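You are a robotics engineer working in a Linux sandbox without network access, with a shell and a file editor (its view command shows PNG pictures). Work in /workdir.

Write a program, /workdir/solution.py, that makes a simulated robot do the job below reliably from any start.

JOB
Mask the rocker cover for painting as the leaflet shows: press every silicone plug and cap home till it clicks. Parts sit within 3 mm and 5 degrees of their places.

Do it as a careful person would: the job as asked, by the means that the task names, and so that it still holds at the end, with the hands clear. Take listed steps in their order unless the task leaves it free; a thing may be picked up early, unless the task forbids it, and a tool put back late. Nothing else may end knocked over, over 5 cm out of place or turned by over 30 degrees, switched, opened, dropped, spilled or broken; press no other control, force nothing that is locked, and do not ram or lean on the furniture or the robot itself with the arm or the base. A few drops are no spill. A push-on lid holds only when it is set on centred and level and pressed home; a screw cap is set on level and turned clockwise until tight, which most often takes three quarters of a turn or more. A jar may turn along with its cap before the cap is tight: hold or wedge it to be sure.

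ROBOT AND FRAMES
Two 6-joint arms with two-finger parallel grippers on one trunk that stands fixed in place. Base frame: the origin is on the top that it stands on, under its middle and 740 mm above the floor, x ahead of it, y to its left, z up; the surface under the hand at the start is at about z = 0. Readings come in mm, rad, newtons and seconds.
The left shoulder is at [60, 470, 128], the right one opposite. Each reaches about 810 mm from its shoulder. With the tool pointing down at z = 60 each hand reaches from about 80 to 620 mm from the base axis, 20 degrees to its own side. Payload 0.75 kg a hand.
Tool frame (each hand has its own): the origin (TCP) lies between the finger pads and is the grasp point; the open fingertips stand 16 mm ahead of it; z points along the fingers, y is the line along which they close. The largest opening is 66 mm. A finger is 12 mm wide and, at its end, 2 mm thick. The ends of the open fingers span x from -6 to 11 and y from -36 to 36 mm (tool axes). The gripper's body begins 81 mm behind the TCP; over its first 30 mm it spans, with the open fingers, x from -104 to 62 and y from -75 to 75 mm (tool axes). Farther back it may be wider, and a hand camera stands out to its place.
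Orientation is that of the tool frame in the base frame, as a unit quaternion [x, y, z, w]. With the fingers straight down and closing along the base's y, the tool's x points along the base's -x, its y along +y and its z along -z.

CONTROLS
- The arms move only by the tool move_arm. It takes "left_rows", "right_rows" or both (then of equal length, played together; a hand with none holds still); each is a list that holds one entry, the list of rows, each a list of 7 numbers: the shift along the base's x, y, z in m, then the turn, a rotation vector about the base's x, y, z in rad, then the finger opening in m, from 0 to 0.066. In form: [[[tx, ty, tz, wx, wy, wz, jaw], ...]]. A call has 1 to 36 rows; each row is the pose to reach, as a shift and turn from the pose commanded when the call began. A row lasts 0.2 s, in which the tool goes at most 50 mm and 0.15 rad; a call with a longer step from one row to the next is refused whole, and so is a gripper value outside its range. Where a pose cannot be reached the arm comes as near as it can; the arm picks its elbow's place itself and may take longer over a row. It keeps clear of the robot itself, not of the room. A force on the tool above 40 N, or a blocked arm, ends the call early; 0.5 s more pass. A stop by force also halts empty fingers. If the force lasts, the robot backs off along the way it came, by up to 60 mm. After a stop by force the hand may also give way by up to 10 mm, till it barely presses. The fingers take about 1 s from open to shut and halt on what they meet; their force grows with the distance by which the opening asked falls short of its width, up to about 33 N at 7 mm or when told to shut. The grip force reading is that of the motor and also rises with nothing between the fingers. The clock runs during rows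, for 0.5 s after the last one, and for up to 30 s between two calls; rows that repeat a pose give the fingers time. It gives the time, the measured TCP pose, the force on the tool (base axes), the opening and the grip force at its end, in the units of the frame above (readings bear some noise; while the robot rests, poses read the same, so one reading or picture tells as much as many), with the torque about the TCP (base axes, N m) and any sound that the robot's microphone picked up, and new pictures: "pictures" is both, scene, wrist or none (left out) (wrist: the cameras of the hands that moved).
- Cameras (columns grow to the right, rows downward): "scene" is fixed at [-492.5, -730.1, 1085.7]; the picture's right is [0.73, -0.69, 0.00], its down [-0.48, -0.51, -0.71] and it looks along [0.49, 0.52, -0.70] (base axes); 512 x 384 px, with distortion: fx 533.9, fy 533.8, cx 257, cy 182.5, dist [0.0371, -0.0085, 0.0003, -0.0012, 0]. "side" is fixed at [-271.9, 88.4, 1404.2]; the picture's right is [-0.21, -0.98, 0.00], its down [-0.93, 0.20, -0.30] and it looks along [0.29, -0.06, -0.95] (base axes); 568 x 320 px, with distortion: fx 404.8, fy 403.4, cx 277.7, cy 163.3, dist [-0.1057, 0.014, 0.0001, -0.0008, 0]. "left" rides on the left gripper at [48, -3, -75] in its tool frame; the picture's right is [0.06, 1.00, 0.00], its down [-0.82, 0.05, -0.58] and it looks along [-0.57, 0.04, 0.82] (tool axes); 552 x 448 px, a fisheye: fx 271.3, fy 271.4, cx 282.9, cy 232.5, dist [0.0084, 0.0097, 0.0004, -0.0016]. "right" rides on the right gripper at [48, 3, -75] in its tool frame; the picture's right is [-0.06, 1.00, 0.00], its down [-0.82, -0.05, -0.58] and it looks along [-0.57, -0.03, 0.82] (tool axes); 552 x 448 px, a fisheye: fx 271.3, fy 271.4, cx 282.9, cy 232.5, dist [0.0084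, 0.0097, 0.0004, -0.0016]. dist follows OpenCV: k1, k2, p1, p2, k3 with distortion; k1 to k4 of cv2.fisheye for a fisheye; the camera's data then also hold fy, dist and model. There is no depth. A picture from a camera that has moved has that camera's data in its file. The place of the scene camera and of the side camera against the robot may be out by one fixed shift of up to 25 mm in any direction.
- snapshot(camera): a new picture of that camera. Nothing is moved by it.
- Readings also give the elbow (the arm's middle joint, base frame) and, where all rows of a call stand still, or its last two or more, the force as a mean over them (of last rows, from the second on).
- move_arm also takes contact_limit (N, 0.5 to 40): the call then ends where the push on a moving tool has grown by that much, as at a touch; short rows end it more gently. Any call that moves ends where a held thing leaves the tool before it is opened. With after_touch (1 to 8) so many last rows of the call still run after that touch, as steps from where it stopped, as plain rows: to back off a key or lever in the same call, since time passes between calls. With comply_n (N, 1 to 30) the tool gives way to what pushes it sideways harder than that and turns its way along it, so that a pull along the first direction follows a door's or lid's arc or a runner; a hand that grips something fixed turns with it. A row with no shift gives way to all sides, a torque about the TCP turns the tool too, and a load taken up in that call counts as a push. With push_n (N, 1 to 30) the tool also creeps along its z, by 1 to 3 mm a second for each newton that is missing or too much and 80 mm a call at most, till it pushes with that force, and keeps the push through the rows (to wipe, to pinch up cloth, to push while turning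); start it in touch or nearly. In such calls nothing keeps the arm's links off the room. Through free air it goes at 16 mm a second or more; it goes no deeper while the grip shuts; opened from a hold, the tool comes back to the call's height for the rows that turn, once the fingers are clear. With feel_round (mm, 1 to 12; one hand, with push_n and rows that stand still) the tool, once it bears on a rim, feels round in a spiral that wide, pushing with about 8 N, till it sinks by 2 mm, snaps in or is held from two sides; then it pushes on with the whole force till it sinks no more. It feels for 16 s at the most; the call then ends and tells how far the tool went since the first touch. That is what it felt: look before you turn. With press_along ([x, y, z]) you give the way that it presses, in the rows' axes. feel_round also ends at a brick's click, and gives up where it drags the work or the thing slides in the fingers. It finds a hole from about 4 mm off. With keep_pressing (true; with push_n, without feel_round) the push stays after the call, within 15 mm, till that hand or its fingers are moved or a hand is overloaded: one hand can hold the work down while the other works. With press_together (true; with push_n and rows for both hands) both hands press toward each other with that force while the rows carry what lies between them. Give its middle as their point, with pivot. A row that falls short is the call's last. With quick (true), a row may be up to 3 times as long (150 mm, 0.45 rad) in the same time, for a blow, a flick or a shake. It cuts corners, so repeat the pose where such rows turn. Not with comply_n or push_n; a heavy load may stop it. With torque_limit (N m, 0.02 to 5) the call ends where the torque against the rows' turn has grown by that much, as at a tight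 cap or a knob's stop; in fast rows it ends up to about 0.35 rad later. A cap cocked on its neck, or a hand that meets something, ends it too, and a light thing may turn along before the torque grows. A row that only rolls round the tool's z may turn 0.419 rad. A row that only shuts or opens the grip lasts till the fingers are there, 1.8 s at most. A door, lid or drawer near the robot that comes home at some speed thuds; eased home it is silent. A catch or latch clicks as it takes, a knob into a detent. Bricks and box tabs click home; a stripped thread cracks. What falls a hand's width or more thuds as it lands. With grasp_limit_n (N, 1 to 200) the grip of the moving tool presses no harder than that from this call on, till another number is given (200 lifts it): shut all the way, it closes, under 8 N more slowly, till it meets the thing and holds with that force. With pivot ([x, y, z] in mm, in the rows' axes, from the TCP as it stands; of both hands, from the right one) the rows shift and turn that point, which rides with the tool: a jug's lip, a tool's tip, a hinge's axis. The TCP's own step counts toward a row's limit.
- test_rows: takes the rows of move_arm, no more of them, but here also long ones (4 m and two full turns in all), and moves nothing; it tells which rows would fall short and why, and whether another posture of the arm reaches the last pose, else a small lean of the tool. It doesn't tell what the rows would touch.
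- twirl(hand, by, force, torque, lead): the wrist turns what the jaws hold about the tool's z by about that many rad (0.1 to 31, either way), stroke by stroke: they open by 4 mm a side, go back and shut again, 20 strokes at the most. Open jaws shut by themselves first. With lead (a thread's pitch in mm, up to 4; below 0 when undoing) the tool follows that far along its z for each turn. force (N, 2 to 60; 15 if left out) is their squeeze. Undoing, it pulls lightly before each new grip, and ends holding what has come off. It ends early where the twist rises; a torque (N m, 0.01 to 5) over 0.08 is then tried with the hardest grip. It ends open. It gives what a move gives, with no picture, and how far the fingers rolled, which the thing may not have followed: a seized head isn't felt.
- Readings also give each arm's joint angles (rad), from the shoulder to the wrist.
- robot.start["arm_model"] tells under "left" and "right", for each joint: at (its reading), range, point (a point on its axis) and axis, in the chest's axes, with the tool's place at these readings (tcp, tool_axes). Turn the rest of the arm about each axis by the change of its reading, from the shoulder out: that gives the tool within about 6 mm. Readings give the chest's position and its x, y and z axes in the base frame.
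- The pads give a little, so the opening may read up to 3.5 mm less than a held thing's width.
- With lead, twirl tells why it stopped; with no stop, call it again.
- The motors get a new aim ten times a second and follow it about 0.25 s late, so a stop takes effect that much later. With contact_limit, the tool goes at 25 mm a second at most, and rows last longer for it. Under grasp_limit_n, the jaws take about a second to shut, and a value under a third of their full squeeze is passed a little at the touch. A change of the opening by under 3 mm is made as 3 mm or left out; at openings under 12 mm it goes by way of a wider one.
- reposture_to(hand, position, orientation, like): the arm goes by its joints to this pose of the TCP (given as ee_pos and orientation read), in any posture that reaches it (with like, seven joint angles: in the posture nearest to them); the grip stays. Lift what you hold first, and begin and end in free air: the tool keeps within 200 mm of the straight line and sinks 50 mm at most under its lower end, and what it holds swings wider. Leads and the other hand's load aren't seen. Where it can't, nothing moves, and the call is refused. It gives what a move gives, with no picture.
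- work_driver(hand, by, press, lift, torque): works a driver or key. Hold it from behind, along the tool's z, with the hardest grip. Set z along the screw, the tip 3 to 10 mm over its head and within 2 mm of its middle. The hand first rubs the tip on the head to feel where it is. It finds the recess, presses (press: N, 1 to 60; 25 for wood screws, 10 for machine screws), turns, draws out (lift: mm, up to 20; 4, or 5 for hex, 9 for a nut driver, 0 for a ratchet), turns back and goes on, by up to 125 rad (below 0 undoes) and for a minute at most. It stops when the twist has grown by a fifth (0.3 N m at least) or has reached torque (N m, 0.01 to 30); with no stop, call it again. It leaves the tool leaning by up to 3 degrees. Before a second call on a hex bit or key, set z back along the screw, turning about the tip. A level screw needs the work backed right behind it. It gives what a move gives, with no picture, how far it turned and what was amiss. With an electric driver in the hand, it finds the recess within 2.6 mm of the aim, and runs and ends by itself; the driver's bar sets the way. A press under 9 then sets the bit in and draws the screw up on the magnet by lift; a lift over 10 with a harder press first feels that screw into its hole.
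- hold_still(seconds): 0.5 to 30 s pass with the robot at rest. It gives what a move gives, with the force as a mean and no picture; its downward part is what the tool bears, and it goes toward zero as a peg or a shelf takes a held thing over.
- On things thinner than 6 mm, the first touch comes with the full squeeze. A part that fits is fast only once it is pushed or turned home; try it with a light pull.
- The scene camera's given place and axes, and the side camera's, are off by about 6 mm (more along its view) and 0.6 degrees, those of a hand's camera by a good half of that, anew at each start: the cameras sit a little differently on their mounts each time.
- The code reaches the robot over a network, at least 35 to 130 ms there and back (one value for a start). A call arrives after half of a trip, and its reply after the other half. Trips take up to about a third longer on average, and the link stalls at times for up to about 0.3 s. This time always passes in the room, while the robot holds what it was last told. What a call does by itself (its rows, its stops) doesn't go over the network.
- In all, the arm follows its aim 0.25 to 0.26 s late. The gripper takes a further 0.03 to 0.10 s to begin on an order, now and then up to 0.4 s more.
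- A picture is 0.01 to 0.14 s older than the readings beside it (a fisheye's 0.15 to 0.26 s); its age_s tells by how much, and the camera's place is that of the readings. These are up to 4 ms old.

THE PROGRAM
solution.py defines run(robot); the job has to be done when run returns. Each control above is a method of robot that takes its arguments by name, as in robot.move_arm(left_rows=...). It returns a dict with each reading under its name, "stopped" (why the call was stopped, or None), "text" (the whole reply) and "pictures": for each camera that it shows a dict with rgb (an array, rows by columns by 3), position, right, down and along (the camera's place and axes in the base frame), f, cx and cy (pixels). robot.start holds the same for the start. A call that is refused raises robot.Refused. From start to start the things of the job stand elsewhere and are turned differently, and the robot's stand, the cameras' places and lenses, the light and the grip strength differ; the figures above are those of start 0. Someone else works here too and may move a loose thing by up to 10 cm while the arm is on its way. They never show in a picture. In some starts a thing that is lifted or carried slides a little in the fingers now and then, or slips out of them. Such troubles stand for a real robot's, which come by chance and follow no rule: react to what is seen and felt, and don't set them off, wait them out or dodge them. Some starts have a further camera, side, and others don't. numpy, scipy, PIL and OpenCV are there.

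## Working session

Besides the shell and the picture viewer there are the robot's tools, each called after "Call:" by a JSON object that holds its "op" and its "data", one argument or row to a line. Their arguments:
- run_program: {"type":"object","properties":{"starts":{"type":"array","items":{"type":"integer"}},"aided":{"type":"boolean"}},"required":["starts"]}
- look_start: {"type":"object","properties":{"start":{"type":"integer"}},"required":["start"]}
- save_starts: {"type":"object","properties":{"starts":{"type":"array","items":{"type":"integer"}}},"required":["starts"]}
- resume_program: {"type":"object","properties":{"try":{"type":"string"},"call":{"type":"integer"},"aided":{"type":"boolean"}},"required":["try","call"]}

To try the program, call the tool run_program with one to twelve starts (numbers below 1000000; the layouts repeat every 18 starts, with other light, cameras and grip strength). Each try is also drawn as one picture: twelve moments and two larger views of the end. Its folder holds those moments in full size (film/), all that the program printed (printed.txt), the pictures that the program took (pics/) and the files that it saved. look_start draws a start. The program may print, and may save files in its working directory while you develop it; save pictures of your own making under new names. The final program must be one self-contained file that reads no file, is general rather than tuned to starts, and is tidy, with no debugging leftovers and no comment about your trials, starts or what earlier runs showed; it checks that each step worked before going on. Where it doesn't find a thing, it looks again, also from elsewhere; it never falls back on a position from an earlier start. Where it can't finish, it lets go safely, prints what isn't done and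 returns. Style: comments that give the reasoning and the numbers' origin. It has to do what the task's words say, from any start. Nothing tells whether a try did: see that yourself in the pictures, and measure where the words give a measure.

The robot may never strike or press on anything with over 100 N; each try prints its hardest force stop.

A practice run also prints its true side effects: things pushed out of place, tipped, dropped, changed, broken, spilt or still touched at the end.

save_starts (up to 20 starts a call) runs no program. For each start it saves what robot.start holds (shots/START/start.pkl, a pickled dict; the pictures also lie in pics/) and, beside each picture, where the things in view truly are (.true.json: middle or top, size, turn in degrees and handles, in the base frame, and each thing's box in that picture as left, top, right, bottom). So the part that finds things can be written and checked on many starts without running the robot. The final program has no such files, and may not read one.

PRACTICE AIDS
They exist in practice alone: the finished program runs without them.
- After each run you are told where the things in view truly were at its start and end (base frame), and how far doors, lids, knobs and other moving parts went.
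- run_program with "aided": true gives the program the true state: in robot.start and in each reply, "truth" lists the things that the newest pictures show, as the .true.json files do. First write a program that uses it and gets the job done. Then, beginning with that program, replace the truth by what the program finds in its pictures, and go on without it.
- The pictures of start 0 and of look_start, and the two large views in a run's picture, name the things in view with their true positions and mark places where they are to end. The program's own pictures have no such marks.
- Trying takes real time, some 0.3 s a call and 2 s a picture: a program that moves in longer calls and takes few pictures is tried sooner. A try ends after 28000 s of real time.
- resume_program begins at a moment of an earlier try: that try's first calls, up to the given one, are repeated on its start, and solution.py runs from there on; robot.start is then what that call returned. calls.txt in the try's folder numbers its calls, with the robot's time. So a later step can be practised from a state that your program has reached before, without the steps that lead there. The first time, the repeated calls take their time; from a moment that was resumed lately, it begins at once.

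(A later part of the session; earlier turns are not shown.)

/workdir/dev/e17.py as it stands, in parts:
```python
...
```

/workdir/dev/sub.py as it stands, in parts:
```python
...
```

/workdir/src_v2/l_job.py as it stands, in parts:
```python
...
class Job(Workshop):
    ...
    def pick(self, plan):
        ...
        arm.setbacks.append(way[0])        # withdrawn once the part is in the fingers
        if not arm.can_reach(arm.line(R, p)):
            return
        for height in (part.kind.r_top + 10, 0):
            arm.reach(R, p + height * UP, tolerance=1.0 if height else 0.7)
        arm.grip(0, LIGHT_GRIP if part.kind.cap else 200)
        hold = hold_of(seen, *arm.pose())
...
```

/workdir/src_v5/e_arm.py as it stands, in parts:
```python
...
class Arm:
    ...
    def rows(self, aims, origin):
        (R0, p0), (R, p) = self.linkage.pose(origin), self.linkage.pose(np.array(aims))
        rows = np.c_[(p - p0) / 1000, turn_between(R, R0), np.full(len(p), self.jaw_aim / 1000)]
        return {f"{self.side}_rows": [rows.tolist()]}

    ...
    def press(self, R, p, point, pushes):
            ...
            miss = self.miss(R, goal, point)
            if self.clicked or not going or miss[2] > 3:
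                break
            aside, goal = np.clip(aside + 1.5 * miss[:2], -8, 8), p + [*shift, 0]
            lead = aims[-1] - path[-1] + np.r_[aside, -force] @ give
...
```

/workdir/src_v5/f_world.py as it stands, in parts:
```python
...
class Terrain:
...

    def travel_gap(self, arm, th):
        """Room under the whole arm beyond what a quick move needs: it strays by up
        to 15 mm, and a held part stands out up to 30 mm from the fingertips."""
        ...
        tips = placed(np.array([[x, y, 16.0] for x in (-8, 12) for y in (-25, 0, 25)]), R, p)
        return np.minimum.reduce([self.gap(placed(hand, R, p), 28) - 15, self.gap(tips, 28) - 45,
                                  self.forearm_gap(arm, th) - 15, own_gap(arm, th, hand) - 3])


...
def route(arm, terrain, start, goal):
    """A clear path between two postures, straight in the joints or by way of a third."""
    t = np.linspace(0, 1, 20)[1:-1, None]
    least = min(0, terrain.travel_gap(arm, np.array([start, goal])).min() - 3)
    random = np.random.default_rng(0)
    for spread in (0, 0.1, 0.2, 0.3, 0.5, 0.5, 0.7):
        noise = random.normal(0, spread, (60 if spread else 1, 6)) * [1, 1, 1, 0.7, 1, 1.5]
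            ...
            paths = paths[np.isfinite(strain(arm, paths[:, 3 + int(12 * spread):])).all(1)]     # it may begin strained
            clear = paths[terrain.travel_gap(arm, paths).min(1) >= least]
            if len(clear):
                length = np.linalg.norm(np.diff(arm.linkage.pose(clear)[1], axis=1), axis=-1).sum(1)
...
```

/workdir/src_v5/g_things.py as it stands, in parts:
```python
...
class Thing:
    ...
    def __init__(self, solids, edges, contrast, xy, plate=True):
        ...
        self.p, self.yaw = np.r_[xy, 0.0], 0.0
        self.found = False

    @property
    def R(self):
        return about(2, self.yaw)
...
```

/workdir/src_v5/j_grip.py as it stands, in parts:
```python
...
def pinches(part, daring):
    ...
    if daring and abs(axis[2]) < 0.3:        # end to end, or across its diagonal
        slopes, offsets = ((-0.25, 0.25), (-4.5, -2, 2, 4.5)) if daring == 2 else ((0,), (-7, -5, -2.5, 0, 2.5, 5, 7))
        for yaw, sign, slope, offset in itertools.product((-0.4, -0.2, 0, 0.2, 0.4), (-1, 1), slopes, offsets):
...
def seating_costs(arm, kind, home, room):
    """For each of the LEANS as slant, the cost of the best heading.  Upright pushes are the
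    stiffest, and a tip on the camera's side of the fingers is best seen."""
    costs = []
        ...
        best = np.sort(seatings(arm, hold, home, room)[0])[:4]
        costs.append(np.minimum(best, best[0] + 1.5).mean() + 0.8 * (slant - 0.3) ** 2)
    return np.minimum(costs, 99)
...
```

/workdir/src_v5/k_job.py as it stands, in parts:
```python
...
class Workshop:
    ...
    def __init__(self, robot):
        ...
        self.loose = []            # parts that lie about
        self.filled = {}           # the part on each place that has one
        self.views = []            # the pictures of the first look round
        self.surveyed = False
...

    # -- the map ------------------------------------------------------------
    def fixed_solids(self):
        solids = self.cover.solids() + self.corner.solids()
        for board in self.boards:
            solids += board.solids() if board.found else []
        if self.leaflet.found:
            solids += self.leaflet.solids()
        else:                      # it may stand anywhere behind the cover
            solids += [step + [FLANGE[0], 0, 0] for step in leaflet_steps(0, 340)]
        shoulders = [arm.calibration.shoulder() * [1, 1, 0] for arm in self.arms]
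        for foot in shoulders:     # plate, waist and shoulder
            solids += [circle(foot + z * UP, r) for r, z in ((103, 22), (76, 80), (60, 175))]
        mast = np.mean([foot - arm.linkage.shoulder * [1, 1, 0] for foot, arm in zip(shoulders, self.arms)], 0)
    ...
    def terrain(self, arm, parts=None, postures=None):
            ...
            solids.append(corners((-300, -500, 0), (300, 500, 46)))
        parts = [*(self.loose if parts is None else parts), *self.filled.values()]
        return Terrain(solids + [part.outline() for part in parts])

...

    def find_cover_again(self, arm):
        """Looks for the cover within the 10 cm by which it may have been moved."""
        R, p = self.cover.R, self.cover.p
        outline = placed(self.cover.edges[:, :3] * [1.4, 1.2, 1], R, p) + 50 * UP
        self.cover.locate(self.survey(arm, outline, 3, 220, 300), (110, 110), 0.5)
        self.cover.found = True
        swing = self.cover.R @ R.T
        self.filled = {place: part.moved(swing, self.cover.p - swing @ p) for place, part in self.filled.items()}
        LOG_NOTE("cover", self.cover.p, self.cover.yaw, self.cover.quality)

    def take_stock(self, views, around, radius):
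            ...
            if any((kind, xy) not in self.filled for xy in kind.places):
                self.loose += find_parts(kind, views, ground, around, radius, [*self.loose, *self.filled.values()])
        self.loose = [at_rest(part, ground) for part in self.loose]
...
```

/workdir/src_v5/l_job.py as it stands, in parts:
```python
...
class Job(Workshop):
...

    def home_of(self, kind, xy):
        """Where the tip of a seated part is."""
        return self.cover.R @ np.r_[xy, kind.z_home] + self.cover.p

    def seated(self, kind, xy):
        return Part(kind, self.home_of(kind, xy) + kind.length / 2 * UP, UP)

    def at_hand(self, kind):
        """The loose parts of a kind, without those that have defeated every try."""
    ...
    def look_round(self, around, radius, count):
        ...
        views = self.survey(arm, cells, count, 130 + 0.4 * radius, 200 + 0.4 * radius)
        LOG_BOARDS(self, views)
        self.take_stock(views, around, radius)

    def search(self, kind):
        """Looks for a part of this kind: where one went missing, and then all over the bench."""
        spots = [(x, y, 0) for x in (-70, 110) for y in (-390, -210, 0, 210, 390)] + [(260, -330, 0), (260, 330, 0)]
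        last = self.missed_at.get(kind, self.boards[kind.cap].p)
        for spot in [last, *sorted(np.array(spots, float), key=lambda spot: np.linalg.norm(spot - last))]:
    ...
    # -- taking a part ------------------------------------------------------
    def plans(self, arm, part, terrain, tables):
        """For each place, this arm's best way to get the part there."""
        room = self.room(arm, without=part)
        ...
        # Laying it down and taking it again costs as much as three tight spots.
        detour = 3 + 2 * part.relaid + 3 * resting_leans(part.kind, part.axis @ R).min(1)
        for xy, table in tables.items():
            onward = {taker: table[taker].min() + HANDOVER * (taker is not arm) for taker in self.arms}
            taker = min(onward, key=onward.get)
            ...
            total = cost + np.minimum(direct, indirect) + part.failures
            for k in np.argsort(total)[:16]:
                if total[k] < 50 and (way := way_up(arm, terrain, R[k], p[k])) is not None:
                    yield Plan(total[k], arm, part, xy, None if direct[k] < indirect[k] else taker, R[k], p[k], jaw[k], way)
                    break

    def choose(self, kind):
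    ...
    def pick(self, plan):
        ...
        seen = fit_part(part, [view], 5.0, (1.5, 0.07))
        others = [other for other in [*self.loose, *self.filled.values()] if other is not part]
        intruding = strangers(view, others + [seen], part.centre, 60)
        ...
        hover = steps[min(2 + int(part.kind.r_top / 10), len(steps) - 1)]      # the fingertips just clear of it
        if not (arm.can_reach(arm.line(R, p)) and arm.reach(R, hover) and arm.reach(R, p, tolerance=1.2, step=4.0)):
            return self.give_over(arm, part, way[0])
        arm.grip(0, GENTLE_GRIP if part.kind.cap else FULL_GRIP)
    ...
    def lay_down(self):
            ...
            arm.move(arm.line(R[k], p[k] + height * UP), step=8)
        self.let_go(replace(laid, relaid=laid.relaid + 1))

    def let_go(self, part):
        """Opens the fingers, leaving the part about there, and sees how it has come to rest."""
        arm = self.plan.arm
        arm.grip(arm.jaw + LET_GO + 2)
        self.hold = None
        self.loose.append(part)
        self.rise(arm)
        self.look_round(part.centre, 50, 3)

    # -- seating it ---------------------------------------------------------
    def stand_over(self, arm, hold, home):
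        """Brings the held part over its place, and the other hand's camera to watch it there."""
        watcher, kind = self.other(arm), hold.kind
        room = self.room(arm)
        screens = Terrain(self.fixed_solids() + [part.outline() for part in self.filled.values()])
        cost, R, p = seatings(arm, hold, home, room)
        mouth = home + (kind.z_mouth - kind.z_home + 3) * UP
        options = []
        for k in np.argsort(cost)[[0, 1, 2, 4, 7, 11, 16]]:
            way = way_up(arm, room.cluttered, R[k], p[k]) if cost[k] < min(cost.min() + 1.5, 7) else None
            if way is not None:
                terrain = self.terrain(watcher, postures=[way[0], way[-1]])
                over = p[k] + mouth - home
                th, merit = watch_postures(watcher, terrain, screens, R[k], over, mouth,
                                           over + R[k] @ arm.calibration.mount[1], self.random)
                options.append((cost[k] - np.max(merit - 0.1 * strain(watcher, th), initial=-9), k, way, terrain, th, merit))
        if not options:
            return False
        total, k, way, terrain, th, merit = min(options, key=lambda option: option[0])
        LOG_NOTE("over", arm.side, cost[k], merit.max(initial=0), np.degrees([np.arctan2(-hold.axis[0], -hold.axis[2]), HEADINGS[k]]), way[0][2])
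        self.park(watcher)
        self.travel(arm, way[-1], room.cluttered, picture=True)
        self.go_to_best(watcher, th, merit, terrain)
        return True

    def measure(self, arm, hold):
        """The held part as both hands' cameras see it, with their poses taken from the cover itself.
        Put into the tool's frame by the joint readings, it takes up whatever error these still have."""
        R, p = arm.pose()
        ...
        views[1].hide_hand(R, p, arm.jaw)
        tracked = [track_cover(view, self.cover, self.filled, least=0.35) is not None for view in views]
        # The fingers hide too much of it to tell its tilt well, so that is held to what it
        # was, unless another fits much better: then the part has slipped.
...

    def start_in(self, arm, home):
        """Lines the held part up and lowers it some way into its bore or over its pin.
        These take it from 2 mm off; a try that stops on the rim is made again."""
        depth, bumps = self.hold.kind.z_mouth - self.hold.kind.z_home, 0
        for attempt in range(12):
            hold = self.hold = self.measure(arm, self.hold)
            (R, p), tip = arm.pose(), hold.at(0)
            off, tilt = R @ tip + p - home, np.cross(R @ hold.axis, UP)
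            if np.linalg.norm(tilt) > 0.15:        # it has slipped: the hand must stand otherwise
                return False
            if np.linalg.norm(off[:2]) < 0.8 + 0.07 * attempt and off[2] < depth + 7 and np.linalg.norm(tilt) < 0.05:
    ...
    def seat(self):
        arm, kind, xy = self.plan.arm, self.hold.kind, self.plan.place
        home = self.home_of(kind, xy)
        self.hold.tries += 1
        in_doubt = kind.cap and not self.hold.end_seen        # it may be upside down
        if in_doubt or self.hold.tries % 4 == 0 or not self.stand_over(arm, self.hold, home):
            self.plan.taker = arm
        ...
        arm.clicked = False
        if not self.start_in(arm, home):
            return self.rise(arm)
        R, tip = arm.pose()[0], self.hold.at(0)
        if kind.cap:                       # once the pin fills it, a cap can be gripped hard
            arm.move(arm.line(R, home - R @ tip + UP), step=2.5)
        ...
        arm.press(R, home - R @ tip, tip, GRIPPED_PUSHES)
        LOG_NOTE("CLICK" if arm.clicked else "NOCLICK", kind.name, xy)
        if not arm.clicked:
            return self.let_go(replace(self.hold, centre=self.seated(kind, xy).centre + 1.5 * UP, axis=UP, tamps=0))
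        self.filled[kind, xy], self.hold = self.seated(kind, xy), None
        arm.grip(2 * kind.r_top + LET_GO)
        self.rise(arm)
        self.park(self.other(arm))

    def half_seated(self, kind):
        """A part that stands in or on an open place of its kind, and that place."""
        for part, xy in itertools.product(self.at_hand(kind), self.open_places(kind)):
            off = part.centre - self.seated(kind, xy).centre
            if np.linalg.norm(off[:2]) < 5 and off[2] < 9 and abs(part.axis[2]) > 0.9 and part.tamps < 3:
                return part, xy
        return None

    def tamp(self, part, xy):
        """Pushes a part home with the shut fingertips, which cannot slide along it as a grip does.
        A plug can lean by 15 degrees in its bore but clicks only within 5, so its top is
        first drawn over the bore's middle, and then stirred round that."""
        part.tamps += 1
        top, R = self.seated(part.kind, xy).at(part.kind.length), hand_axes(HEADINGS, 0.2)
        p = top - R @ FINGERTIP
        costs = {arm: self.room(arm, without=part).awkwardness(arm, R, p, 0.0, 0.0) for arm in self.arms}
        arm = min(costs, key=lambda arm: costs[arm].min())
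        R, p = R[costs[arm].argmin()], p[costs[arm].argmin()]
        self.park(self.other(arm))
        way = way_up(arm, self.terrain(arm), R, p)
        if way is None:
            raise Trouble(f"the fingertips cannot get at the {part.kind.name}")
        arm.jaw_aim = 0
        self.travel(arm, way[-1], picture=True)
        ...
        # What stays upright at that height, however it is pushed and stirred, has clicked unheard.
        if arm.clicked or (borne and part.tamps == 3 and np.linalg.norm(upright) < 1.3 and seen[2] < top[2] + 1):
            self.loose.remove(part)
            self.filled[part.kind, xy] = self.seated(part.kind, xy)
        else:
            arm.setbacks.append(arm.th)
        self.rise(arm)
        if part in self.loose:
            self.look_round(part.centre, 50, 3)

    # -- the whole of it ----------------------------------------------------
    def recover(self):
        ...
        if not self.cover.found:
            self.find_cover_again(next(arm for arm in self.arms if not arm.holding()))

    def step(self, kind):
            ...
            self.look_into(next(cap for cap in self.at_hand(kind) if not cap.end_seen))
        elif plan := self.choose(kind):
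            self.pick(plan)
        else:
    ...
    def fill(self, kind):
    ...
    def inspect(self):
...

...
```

View /workdir/v/a.png

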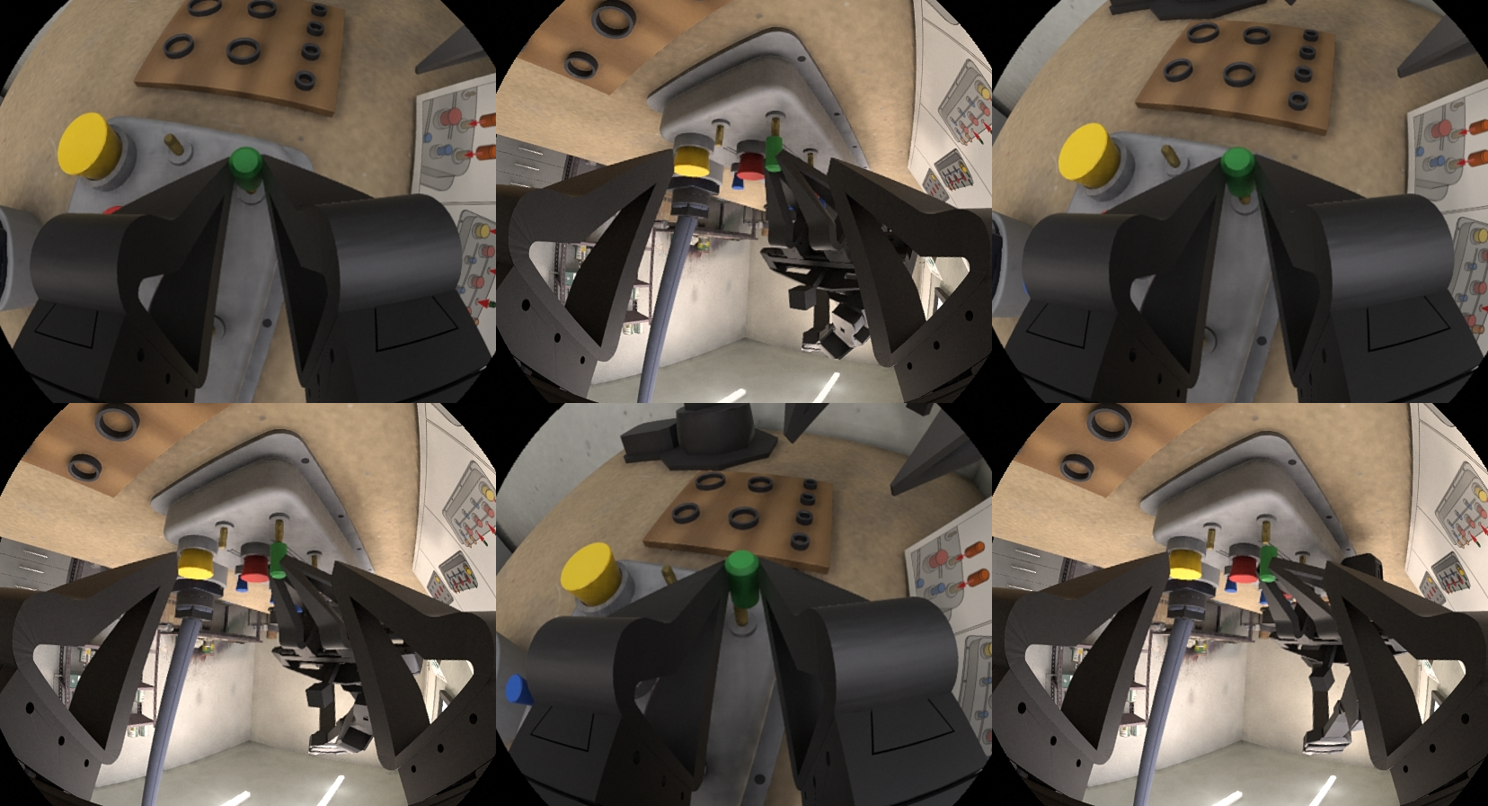

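```bash
cd /workdir; cat > dev/p8.py <<'EOF'
import re,glob,sys,numpy as np
for f in sorted(glob.glob('/workdir/runs/0[23][289]_*/notes.txt')):
    seq=[]
    for l in open(f):
        m=re.match(r'\s+F (0|\[[^\]]*\]) \[([^\]]*)\] \[([^\]]*)\]',l)
        if m:
            if m[1]=='0': seq=[]
            seq.append((float(m[2].split(',')[2]),float(m[3].split(',')[2])))
        if 'CLICK' in l and seq:
            if seq[0][0]>2.5 or 'NOCL' in l: print(f[14:25],l.strip()[:50],' '.join('%.1f/%.0f'%s for s in seq[:8]))
            seq=[]
EOF
python3 dev/p8.py
```

```text
028_start39 NOCLICK blue thread plug [-48  40] 2.3/5
028_start39 NOCLICK blue thread plug [   0 -132] 0.7/3
028_start39 CLICK green stud cap [48 45] 4.2/10
028_start39 CLICK green stud cap [  4 134] 3.7/9
032_start54 NOCLICK blue thread plug [   0 -132] 0.3/4
032_start54 LOG_NOTE("TAMP CLICK" if arm.clicked else "TAMP NO 1.9/8
032_start56 CLICK blue thread plug [-48  40] 2.6/10
032_start56 NOCLICK orange stub cap [  48 -130] 5.3/18
032_start56 NOCLICK orange stub cap [  48 -130] 2.5/12
032_start56 CLICK green stud cap [48 45] 5.4/12
032_start61 NOCLICK orange stub cap [  48 -130] -1.3/-3
032_start61 CLICK green stud cap [  4 134] 3.9/10
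032_start62 NOCLICK orange stub cap [  48 -130] 3.2/15
032_start62 NOCLICK orange stub cap [ 48 -85] 4.9/19
032_start64 CLICK blue thread plug [-48 -40] 2.6/6
032_start70 NOCLICK blue thread plug [   0 -132] 1.4/4
032_start70 LOG_NOTE("TAMP CLICK" if arm.clicked else "TAMP NO 1.9/10
039_start73 NOCLICK green stud cap [ 50. 122.] 8.6/12 8.4/21 8.4/23 8.6/27 8.4/31 8.1/0
039_start73 CLICK green stud cap [48. 45.] 6.6/16 5.6/22 -1.7/25
039_start82 NOCLICK blue thread plug [-48.  40.] 1.6/7 -2.1/14 -3.0/18 -4.7/18
039_start82 NOCLICK blue thread plug [-48.  40.] 1.8/5 1.7/7 0.4/12 0.4/14 -0.1/15 -1.3/16
039_start88 NOCLICK blue thread plug [-48.  40.] 1.9/13 1.4/16 0.2/23 -0.3/23 -0.4/26 -3.5/28
039_start88 NOCLICK blue thread plug [-48. -40.] 1.8/7 -0.2/12 0.6/17 -2.1/22 -2.7/25 -2.7/26
039_start88 NOCLICK blue thread plug [ -48. -120.] 2.1/4 1.7/14 0.9/16 -0.3/19 -0.3/26 -0.3/26
039_start88 TAMP NOCLICK blue thread plug [ -48. -120.] 1.0 [  0.4/8 0.4/14 0.4/13 0.1/20 0.8/26 0.4/25 0.4/25 0.4/33
039_start88 TAMP NOCLICK blue thread plug [ -48. -120.] 2.0 [1 0.2/6 0.1/10 0.0/11 0.1/14 0.1/19 -0.3/21 -0.2/21 -0.2/24
039_start88 TAMP NOCLICK blue thread plug [ -48. -120.] 3.0 [  0.5/7 0.5/14 -0.0/16 0.7/20 0.1/24 0.6/31 0.4/29 0.4/36
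```

```bash
cd /workdir/dev; cat > f2.py <<'EOF'
from sub import sub
# ---- route
sub('src/f_world.py',('''    def travel_gap(self, arm, th):
''','''    def travel_gap(self, arm, th, margin=28):
'''),
('''        return np.minimum.reduce([self.gap(placed(hand, R, p), 28) - 15, self.gap(tips, 28) - 45,''',
 '''        return np.minimum.reduce([self.gap(placed(hand, R, p), margin) - 15, self.gap(tips, margin) - 45,'''),
('''    """A clear path between two postures, straight in the joints or by way of a third."""
    t = np.linspace(0, 1, 20)[1:-1, None]
    least = min(0, terrain.travel_gap(arm, np.array([start, goal])).min() - 3)
''','''    """A clear path between two postures, straight in the joints or by way of a third.
    Close by an end that is itself cramped, a narrower margin must do."""
    t, ends = np.linspace(0, 1, 20)[1:-1, None], np.array([start, goal])
    cramped, least = ends[terrain.travel_gap(arm, ends) < 3], min(0, terrain.travel_gap(arm, ends, 8).min() - 3)
'''),
('''            clear = paths[terrain.travel_gap(arm, paths).min(1) >= least]
''','''            gaps, by_end = terrain.travel_gap(arm, paths), (np.abs(paths[..., None, :] - cramped).max(-1) < 0.25).any(-1)
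            gaps[by_end] = terrain.travel_gap(arm, paths[by_end], 8) - least
            clear = paths[gaps.min(1) >= 0]
'''))
# ---- arm
sub('src/e_arm.py',('''        rows = np.c_[(p - p0) / 1000, turn_between(R, R0), np.full(len(p), self.jaw_aim / 1000)]
''','''        turns = turn_between(R, R0)
        for k in range(1, len(turns)):                  # past half a turn, go on the same way round
            beyond = turns[k] - 2 * np.pi * unit(turns[k])
            turns[k] = min(turns[k], beyond, key=lambda t: np.linalg.norm(t - turns[k - 1]))
        rows = np.c_[(p - p0) / 1000, turns, np.full(len(p), self.jaw_aim / 1000)]
'''),
('''            if self.clicked or not going or miss[2] > 3:
                break
''','''            if self.clicked or not going or miss[2] > 3 or (miss[2] < -5 and force > 10):      # home, past it, or astray
                break
'''))
# ---- slant cost
sub('src/j_grip.py',('''    stiffest, and a tip on the camera's side of the fingers is best seen."""''',
'''    stiffest, and a tip on the camera's side of the fingers is best seen; one on the far side is hidden."""'''),
('''+ 0.8 * (slant - 0.3) ** 2)''','''+ 0.8 * (slant - 0.3) ** 2 + 2 * max(0, -slant))'''),
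('''((0,), (-7, -5, -2.5, 0, 2.5, 5, 7))''','''((0,), (-5, -2.5, 0, 2.5, 5))'''))
# ---- workshop
sub('src/k_job.py',('''    def find_cover_again(self, arm):
        """Looks for the cover within the 10 cm by which it may have been moved."""
        R, p = self.cover.R, self.cover.p
        outline = placed(self.cover.edges[:, :3] * [1.4, 1.2, 1], R, p) + 50 * UP
        self.cover.locate(self.survey(arm, outline, 3, 220, 300), (110, 110), 0.5)
        self.cover.found = True
        swing = self.cover.R @ R.T
        self.filled = {place: part.moved(swing, self.cover.p - swing @ p) for place, part in self.filled.items()}
        LOG_NOTE("cover", self.cover.p, self.cover.yaw, self.cover.quality)
''','''    def find_again(self, thing, arm):
        """Looks for the cover or a board within the 10 cm by which it may have been moved."""
        outline = placed(thing.edges[:, :3] * [1.4, 1.2, 1], thing.R, thing.p) + 50 * UP
        thing.locate(self.survey(arm, outline, 3, 220, 300), (110, 110), 0.5)
        thing.found = True
        LOG_NOTE("cover" if thing is self.cover else "cover board", thing.p, thing.yaw, thing.quality)

    def follow_cover(self, view, spot):
        """Sets a view's pose by the cover's edges, and says if it could.  Near the spot, the joints
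        tell that pose to within 3 mm; if the two differ by more, then the cover has slid."""
        R, p = view.R, view.p
        if track_cover(view, self.cover, self.filled, least=0.35) is None:
            return False
        shift = (R @ view.R.T @ (spot - view.p) + p - spot) * [1, 1, 0]
        if np.linalg.norm(shift) > 3.3:
            yaw = turn_between(R, view.R)[2]
            view.R, self.cover.yaw = about(2, yaw) @ view.R, self.cover.yaw + yaw
            view.p, self.cover.p = (about(2, yaw) @ (q - spot) + spot + shift for q in (view.p, self.cover.p))
            LOG_NOTE("cover follows", self.cover.p, self.cover.yaw)
        return True
'''),
('''        self.filled = {}           # the part on each place that has one
''','''        self.filled = []           # the places that have their part
'''),
('''    # -- the map ------------------------------------------------------------
''','''    # -- the map ------------------------------------------------------------
    def home_of(self, kind, xy):
        """Where the tip of a seated part is."""
        return self.cover.R @ np.r_[xy, kind.z_home] + self.cover.p

    def seated(self, kind, xy):
        return Part(kind, self.home_of(kind, xy) + kind.length / 2 * UP, UP)

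    def all_seated(self):
        return [self.seated(*place) for place in self.filled]

'''),
('''        parts = [*(self.loose if parts is None else parts), *self.filled.values()]
''','''        parts = (self.loose if parts is None else parts) + self.all_seated()
'''),
('''radius, [*self.loose, *self.filled.values()])''','''radius, self.loose + self.all_seated())'''))
sub('src/l_job.py',('''    def home_of(self, kind, xy):
        """Where the tip of a seated part is."""
        return self.cover.R @ np.r_[xy, kind.z_home] + self.cover.p

    def seated(self, kind, xy):
        return Part(kind, self.home_of(kind, xy) + kind.length / 2 * UP, UP)

''',''),
('''        LOG_BOARDS(self, views)
        self.take_stock(views, around, radius)
''','''        LOG_BOARDS(self, views)
        for board in self.boards:          # in its place, a board scores about half of its edge points
            (score,), (seen,) = board.match(views, board.p[None], np.array([board.yaw]), 2.0)
            if seen > 40 and score < 0.05 * seen:
                self.find_again(board, arm)
        self.take_stock(views, around, radius)
'''),
# plans
('''        detour = 3 + 2 * part.relaid + 3 * resting_leans(part.kind, part.axis @ R).min(1)
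''','''        detour = 3 + 2 * part.relaid + 3 * resting_leans(part.kind, part.axis @ R).min(1)
        postures, ways = arm.calibration.angles(R, p), {}
'''),
('''            for k in np.argsort(total)[:16]:
                if total[k] < 50 and (way := way_up(arm, terrain, R[k], p[k])) is not None:
                    yield Plan(total[k], arm, part, xy, None if direct[k] < indirect[k] else taker, R[k], p[k], jaw[k], way)
                    break
''','''            for _ in range(16):
                k = total.argmin()
                if total[k] > 50:
                    break
                if k not in ways:
                    ways[k] = self.approach(arm, terrain, R[k], p[k])
                if ways[k] is not None:
                    yield Plan(total[k], arm, part, xy, None if direct[k] < indirect[k] else taker, R[k], p[k], jaw[k], ways[k])
                    break
                total[np.abs(postures - postures[k]).max(1) < 0.12] = np.inf
'''),
('''    def plans(self, arm, part, terrain, tables):
''','''    def approach(self, arm, terrain, R, p):
        """The way up from a pose, or None.  With the elbow folded far, the robot is asked whether it
        will go there, and 2 mm beyond: it has rules of its own for keeping clear of itself."""
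        way = way_up(arm, terrain, R, p)
        if way is None or way[0][2] < 2.3:
            return way
        path, beyond = route(arm, terrain, arm.th, way[-1]), p + 2 * unit(arm.calibration.shoulder() * [1, 1, 0] - p)
        if path is None:
            return None
        path = np.r_[np.linspace(arm.th, path[0], 7)[1:], np.linspace(*path, 7)[1:-1], way[::-1], [arm.calibration.angles(R, beyond)]]
        return way if np.isfinite(path).all() and arm.can_reach(path) else None

    def plans(self, arm, part, terrain, tables):
'''),
('''[*self.loose, *self.filled.values()] if other''','''self.loose + self.all_seated() if other'''),
('''        if not (arm.can_reach(arm.line(R, p)) and arm.reach(R, hover) and arm.reach(R, p, tolerance=1.2, step=4.0)):
''','''        if not arm.can_reach(arm.line(R, p)):
            part.centre, part.axis = seen.centre, seen.axis
            return arm.setbacks.append(way[0])
        if not (arm.reach(R, hover) and arm.reach(R, p, tolerance=1.2, step=4.0)):
'''),
('''        self.let_go(replace(laid, relaid=laid.relaid + 1))

    def let_go(self, part):
        """Opens the fingers, leaving the part about there, and sees how it has come to rest."""
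        arm = self.plan.arm
        arm.grip(arm.jaw + LET_GO + 2)
        self.hold = None
        self.loose.append(part)
        self.rise(arm)
        self.look_round(part.centre, 50, 3)
''','''        self.let_go(replace(laid, relaid=laid.relaid + 1))
        self.rise(arm)
        self.look_round(laid.centre, 50, 3)

    def let_go(self, part):
        """Opens the fingers, leaving the part about there."""
        self.plan.arm.grip(max(self.plan.arm.jaw + 2, 2 * part.kind.r_top) + LET_GO)
        self.hold = None
        self.loose.append(part)

    def make_room(self, part):
        """A part that lies against a board's edge cannot be taken: pushes the board up to 20 mm
        away from it with the shut fingertips, low on that edge.  Says if it could."""
        board = min(self.boards, key=lambda board: np.linalg.norm(board.p - part.centre))
        half, local = board.edges[:, :2].max(0), ((part.centre - board.p) @ board.R)[:2]
        side = np.argmax(np.abs(local) - half)
        away, along = -np.sign(local[side]) * board.R[:, side], board.R[:, 1 - side]
        far_edge = board.p + away * half[side] + np.linspace(-1, 1, 60)[:, None] * along * half[1 - side]
        terrain = self.terrain(self.arms[0])
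        distance = sum(np.cumprod([terrain.height(far_edge + d * away).max() == 0 for d in range(4, 24)]))
        if not -3 < abs(local[side]) - half[side] < 22 or distance < 10 or board.pushed + distance > 40:
            return False
        offsets = np.repeat([0, -15, 15, -30, 30], 3 * len(HEADINGS))
        R = np.resize(hand_axes(HEADINGS[:, None], np.array([-0.3, 0, 0.3])), (len(offsets), 3, 3))
        fingers = placed(np.concatenate(both_fingers(FINGER_POINTS, 0.0)), R, np.zeros(3))
        low = fingers[..., 2].min(1)
        lead = np.where(fingers[..., 2] < low[:, None] + 9, fingers @ away, -np.inf).max(1)
        touch = (board.p - away * (half[side] + lead)[:, None] + along * (offsets - R @ PAD @ along)[:, None]
                 + UP * (4 - low)[:, None])
        arm, before = self.nearest_arm(part.centre), board.p
        self.park(self.other(arm))
        room = self.room(arm)
        cost = room.awkwardness(arm, R, touch - 6 * away, 0.0, 0.0) + 0.03 * np.abs(offsets)
        board.p = before + (distance + 4) * away
        cost += self.room(arm).awkwardness(arm, R, touch + distance * away, 0.0, 0.0)
        board.p = before
        for k in np.argsort(cost)[:8]:
            way = self.approach(arm, room.cluttered, R[k], touch[k] - 6 * away) if np.isfinite(cost[k]) else None
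            if way is not None:
                LOG_NOTE("make room", part.centre, away * distance, cost[k], offsets[k])
                arm.jaw_aim = 0
                self.travel(arm, way[-1])
                arm.move(way[:1:-1], step=12)
                if arm.reach(R[k], touch[k] - 6 * away, step=4.0):
                    board.p, board.pushed = before + distance * away, board.pushed + distance
                    self.to_check += [part.centre, board.p]
                    arm.move(arm.line(R[k], touch[k] + distance * away), step=3)
                    arm.move(arm.line(R[k], touch[k] + (distance - 6) * away))
                self.rise(arm)
                self.find_again(board, arm)
                return True
        return False
'''),
('''[part.outline() for part in self.filled.values()])''','''[part.outline() for part in self.all_seated()])'''),
('''        tracked = [track_cover(view, self.cover, self.filled, least=0.35) is not None for view in views]
''','''        tracked = [self.follow_cover(views[1], p), track_cover(views[0], self.cover, self.filled, least=0.35) is not None]
'''),
('''    def start_in(self, arm, home):
''','''    def start_in(self, arm, xy):
'''),
('''        depth, bumps = self.hold.kind.z_mouth - self.hold.kind.z_home, 0
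        for attempt in range(12):
            hold = self.hold = self.measure(arm, self.hold)
            (R, p), tip = arm.pose(), hold.at(0)
            off, tilt = R @ tip + p - home, np.cross(R @ hold.axis, UP)
            if np.linalg.norm(tilt) > 0.15:        # it has slipped: the hand must stand otherwise
''','''        kind, planned = self.hold.kind, arm.pose()[0]
        depth, bumps = kind.z_mouth - kind.z_home, 0
        for attempt in range(12):
            hold = self.hold = self.measure(arm, self.hold)
            (R, p), tip, home = arm.pose(), hold.at(0), self.home_of(kind, xy)
            off, tilt = R @ tip + p - home, np.cross(R @ hold.axis, UP)
            if (planned @ hold.axis)[2] < np.cos(0.16):        # it has slipped: the hand must stand otherwise
'''),
('''        home = self.home_of(kind, xy)
        self.hold.tries += 1
''','''        self.hold.tries += 1
'''),
('''not self.stand_over(arm, self.hold, home):''','''not self.stand_over(arm, self.hold, self.home_of(kind, xy)):'''),
('''        if not self.start_in(arm, home):
            return self.rise(arm)
        R, tip = arm.pose()[0], self.hold.at(0)
''','''        if not self.start_in(arm, xy):
            return self.rise(arm)
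        R, tip, home = arm.pose()[0], self.hold.at(0), self.home_of(kind, xy)
'''),
('''        LOG_NOTE("CLICK" if arm.clicked else "NOCLICK", kind.name, xy)
        if not arm.clicked:
            return self.let_go(replace(self.hold, centre=self.seated(kind, xy).centre + 1.5 * UP, axis=UP, tamps=0))
        self.filled[kind, xy], self.hold = self.seated(kind, xy), None
        arm.grip(2 * kind.r_top + LET_GO)
        self.rise(arm)
        self.park(self.other(arm))
''','''        LOG_NOTE("CLICK" if arm.clicked else "NOCLICK", kind.name, xy)
        if not arm.clicked and arm.miss(R, home - R @ tip, tip)[2] < -5:       # it has caught beside its place
            arm.grip(0, GENTLE_GRIP if kind.cap else FULL_GRIP)
            return self.rise(arm)
        part = replace(self.hold, centre=self.seated(kind, xy).centre + 1.5 * UP, axis=UP, tamps=0)
        self.let_go(part)
        self.leave(arm, part, xy)
        self.park(self.other(arm))

    def leave(self, arm, part, xy):
        """Takes the hand from a part that it has pushed.  That is home if it has
        clicked, which it may do only as it is let go; else it gets a look."""
        try:
            self.rise(arm)
        finally:
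            if arm.clicked:
                self.loose.remove(part)
                self.filled.append((part.kind, xy))
        LOG_NOTE("left", arm.clicked)
        if not arm.clicked:
            arm.setbacks.append(arm.th)
            self.look_round(part.centre, 50, 3)
'''),
('''        top, R = self.seated(part.kind, xy).at(part.kind.length), hand_axes(HEADINGS, 0.2)
        p = top - R @ FINGERTIP
        costs = {arm: self.room(arm, without=part).awkwardness(arm, R, p, 0.0, 0.0) for arm in self.arms}
        arm = min(costs, key=lambda arm: costs[arm].min())
        R, p = R[costs[arm].argmin()], p[costs[arm].argmin()]
        self.park(self.other(arm))
        way = way_up(arm, self.terrain(arm), R, p)
        if way is None:
            raise Trouble(f"the fingertips cannot get at the {part.kind.name}")
''','''        top, leans = self.seated(part.kind, xy).at(part.kind.length), np.repeat([0.2, 0.35, 0.5, 0.65], len(HEADINGS))
        axes, options = hand_axes(np.resize(HEADINGS, len(leans)), leans), []
        for arm in self.arms:
            room = self.room(arm, without=part)
            cost = room.awkwardness(arm, axes, top - axes @ FINGERTIP, 0.0, 0.0) + 2 * leans
            options += [(cost[k], arm, room, axes[k]) for k in np.argsort(cost)[:20] if np.isfinite(cost[k])]
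        for _, arm, room, R in sorted(options, key=lambda option: option[0]):
            if (way := way_up(arm, room.cluttered, R, top - R @ FINGERTIP)) is not None:
                break
        else:
            raise Trouble(f"the fingertips cannot get at the {part.kind.name}")
        self.park(self.other(arm))
'''),
('''        if arm.clicked or (borne and part.tamps == 3 and np.linalg.norm(upright) < 1.3 and seen[2] < top[2] + 1):
            self.loose.remove(part)
            self.filled[part.kind, xy] = self.seated(part.kind, xy)
        else:
            arm.setbacks.append(arm.th)
        self.rise(arm)
        if part in self.loose:
            self.look_round(part.centre, 50, 3)
''','''        arm.clicked |= bool(borne and part.tamps == 3 and np.linalg.norm(upright) < 1.3 and seen[2] < top[2] + 1)
        self.leave(arm, part, xy)
'''),
('''            self.find_cover_again(next(arm for arm in self.arms if not arm.holding()))''','''            self.find_again(self.cover, next(arm for arm in self.arms if not arm.holding()))'''),
('''        elif plan := self.choose(kind):
''','''        elif any(self.make_room(part) for part in self.at_hand(kind) if part.failures >= 2):
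            for part in self.at_hand(kind):
                part.failures = 0
        elif plan := self.choose(kind):
'''),
('''range(15 * len(kind.places) + 15)''','''range(20 * len(kind.places) + 25)'''),
('''        tops = np.array([part.at(part.kind.length) for part in self.filled.values()])
''','''        tops = np.array([part.at(part.kind.length) for part in self.all_seated()])
'''),
('''        for (place, part), top in zip(list(self.filled.items()), tops):
''','''        for place, part, top in zip(list(self.filled), self.all_seated(), tops):
'''),
('''                del self.filled[place]''','''                self.filled.remove(place)'''))
sub('src/g_things.py',('''        self.found = False

''','''        self.found = False
        self.pushed = 0            # how far the robot has pushed it on purpose

'''))
EOF
python3 f2.py; grep -n "filled" ../src/*.py | grep -E "values|items|\]" ; cat > q10.py <<'EOF'
from lib2 import *
W,V=offline('039_start82',False); A=W.arms[0]; b=W.boards[0]; print(b.p,b.yaw,A.calibration.shoulder())
W.take_stock(V[94:98],np.array([-41,358,5.8]),40); part=W.loose[0]; print(part.centre,part.axis)
A.can_reach=lambda p:(print('test',len(p)),True)[1]
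W.park=lambda a:0
def tr(arm,goal,*a,**k): print('travel',goal,route(arm,W.terrain(arm),arm.th,goal)); arm.th=goal
W.travel=tr
def mv(path,**k): A.th=path[-1]; R,p=A.pose(); print('move',fm(p+R@PAD),fm(R[:,2]),fm(R[:,1]),A.th)
A.move=mv; W.find_again=lambda *a:0
t=time.time(); print(W.make_room(part),time.time()-t,b.p)
EOF
python3 q10.py
```

```text
../src/k_job.py:26:        self.filled = []           # the places that have their part
../src/k_job.py:47:        return [self.seated(*place) for place in self.filled]
../src/l_job.py:32:        return [xy for xy in kind.places if (kind, xy) not in self.filled]
../src/l_job.py:293:        tracked = [self.follow_cover(views[1], p), track_cover(views[0], self.cover, self.filled, least=0.35) is not None]
../src/l_job.py:480:        views = [view for view in views if track_cover(view, self.cover, self.filled, least=0.35) is not None]
[  4. 280.   0.] 0.0 [-106.12  481.06  129.22]
[-40.99 358.1    5.77] [0.97 0.2  0.14]
test 20
    make room [-40.99 358.1    5.77] [  0. -20.  -0.] 0.47 15.0
travel [-0.55 -0.32  2.42 -0.14  1.3  -0.46] [[-0.38 -0.38  2.12 -0.07  1.52 -0.33]
 [-0.55 -0.32  2.42 -0.14  1.3  -0.46]]
move [19.0, 367.3, 29.9] [-0.3, 0.0, -1.0] [0.0, 1.0, 0.0] [-0.55 -0.2   2.51 -0.15  1.08 -0.42]Traceback (most recent call last):
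  File "/workdir/dev/q10.py", line 10, in <module>
    t=time.time(); print(W.make_room(part),time.time()-t,b.p)
                         ~~~~~~~~~~~^^^^^^
  File "/workdir/src/l_job.py", line 251, in make_room
    if arm.reach(R[k], touch[k] - 6 * away, step=4.0):
       ~~~~~~~~~^^^^^^^^^^^^^^^^^^^^^^^^^^^^^^^^^^^^^
  File "/workdir/src/e_arm.py", line 117, in reach
    self.move(self.line(R, p), step)
    ~~~~~~~~~^^^^^^^^^^^^^^^^^^^^^^^
TypeError: mv() takes 1 positional argument but 2 were given
```

```bash
cd /workdir/dev; cat > f3.py <<'EOF'
from sub import sub
sub('src/l_job.py',('''        if not arm.clicked:
            arm.setbacks.append(arm.th)
            self.look_round(part.centre, 50, 3)
''','''        if not arm.clicked:
            self.look_round(part.centre, 50, 3)
'''),('''        self.leave(arm, part, xy)

    # -- the whole''','''        if not arm.clicked:
            arm.setbacks.append(arm.th)
        self.leave(arm, part, xy)

    # -- the whole'''))
EOF
python3 f3.py; sed -i 's/def mv(path,\*\*k)/def mv(path,*a,**k)/' q10.py; python3 q10.py; cd ..; grep -H "  boards" runs/03[29]*/notes.txt | awk '{for(i=3;i<=4;i++){split($i,a,"/"); if(a[2]>40) printf "%.2f %s %s\n",a[1]/a[2],$1,$i}}' | sort -n | head -12; grep -n "filled" dev/xl.py dev/e17.py | cut -c1-200
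```

```text
[  4. 280.   0.] 0.0 [-106.12  481.06  129.22]
[-40.99 358.1    5.77] [0.97 0.2  0.14]
test 20
    make room [-40.99 358.1    5.77] [  0. -20.  -0.] 0.47 15.0
travel [-0.55 -0.32  2.42 -0.14  1.3  -0.46] [[-0.38 -0.38  2.12 -0.07  1.52 -0.33]
 [-0.55 -0.32  2.42 -0.14  1.3  -0.46]]
move [19.0, 367.3, 29.9] [-0.3, 0.0, -1.0] [0.0, 1.0, 0.0] [-0.55 -0.2   2.51 -0.15  1.08 -0.42]
move [19.0, 367.3, 9.9] [-0.3, 0.0, -1.0] [0.0, 1.0, 0.0] [-0.55 -0.13  2.54 -0.16  0.99 -0.4 ]
      miss [0.0, -0.0, 0.0] 0.0
move [19.0, 341.3, 9.9] [-0.3, 0.0, -1.0] [0.0, 1.0, 0.0] [-0.64 -0.09  2.49 -0.19  0.98 -0.48]
move [19.0, 347.3, 9.9] [-0.3, 0.0, -1.0] [0.0, 1.0, 0.0] [-0.62 -0.1   2.5  -0.19  0.99 -0.46]
move [19.0, 347.3, 79.9] [-0.3, 0.0, -1.0] [0.0, 1.0, 0.0] [-0.62 -0.29  2.38 -0.16  1.28 -0.52]
True 0.957606315612793 [  4. 260.   0.]
-0.47 runs/032_start55/notes.txt: -20/43
-0.36 runs/039_start88/notes.txt: -20/56
-0.33 runs/039_start88/notes.txt: -15/45
-0.31 runs/039_start88/notes.txt: -15/49
-0.21 runs/032_start63/notes.txt: -12/56
-0.17 runs/032_start56/notes.txt: -8/47
-0.16 runs/039_start73/notes.txt: -7/45
0.23 runs/032_start70/notes.txt: 18/77
0.24 runs/032_start70/notes.txt: 20/84
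0.26 runs/032_start55/notes.txt: 15/58
0.32 runs/039_start88/notes.txt: 13/41
0.36 runs/039_start82/notes.txt: 20/55
dev/xl.py:15:    R,p=arm.pose(); g=hold.moved(R,p); EV.append(('held',[v.index for v in views],hold.kind.name,g.centre,g.axis,fit.centre,fit.axis,home,None,[(k.name,xy) for k,xy in W.filled]))
dev/e17.py:12:    sys.stdout=out; print(len(JOBS[0].filled),round(time.time()-t0),err)
```

```bash
cd /workdir; for r in 032_start55 039_start88 032_start63 032_start56 039_start73; do echo == $r; grep -E -B3 "boards.*(-20/43|-20/56|-15/45|-15/49|-12/56|-8/47|-7/45)" runs/$r/notes.txt | grep -v miss | cut -c1-150; done
```

```text
== 032_start55
    search [-70. 390.   0.]
  boards 42/93 0/0 4/8
    search [110. 390.   0.]
  boards 37/96 -20/43 19/42
== 039_start88
    jaw 10.4 20.8
    lay right 0.04 0.75 [ 227.71 -412.12    5.95] [0.5  0.86 0.  ]
  boards -15/49 13/29 -8/35
--
Trying again: the green stud cap and its place are not to be seen together.
    cover [0. 0. 0.] 0.0 [-9.73 49.  ]
    lay right 0.08 0.79 [ 189.13 -419.96    5.95] [ 0.96 -0.28  0.  ]
  boards -15/45 2/4 -12/40
--
Trying again: the green stud cap and its place are not to be seen together.
    cover [0. 0. 0.] 0.0 [-9.9 56. ]
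    lay right 0.05 0.76 [ 201.3  -300.99    5.95] [1. 0. 0.]
  boards -20/56 6/11 -11/28
== 032_start63
    jaw 22.1 32.4
    lay right 0.04 0.85 [ 168.79 -404.52    5.95] [ 0.82 -0.58  0.  ]
  boards -12/56 7/14 -5/26
== 032_start56
    jaw 14.7 27.2
    lay right 0.01 0.39 [ 195.56 -392.59    9.17] [ 0.88 -0.47  0.  ]
  boards -8/47 10/15 3/32
== 039_start73
    jaw 13.2 24.4
    lay left 0.01 0.4 [162.31 382.4    5.77] [0.43 0.89 0.14]
  boards 11/23 -7/45 6/31
```

```bash
cd /workdir/dev; cat > f4.py <<'EOF'
from sub import sub
sub('src/l_job.py',('''            if seen > 40 and score < 0.05 * seen:''','''            if np.linalg.norm(board.p - around) < 200 and seen > 40 and score < 0.05 * seen:'''))
EOF
python3 f4.py; ./mk.sh e17; python3 -c "import ast;ast.parse(open('/workdir/solution.py').read())"; python3 -m pyflakes /workdir/solution.py 2>/dev/null | head
```

```text
(no output)
```

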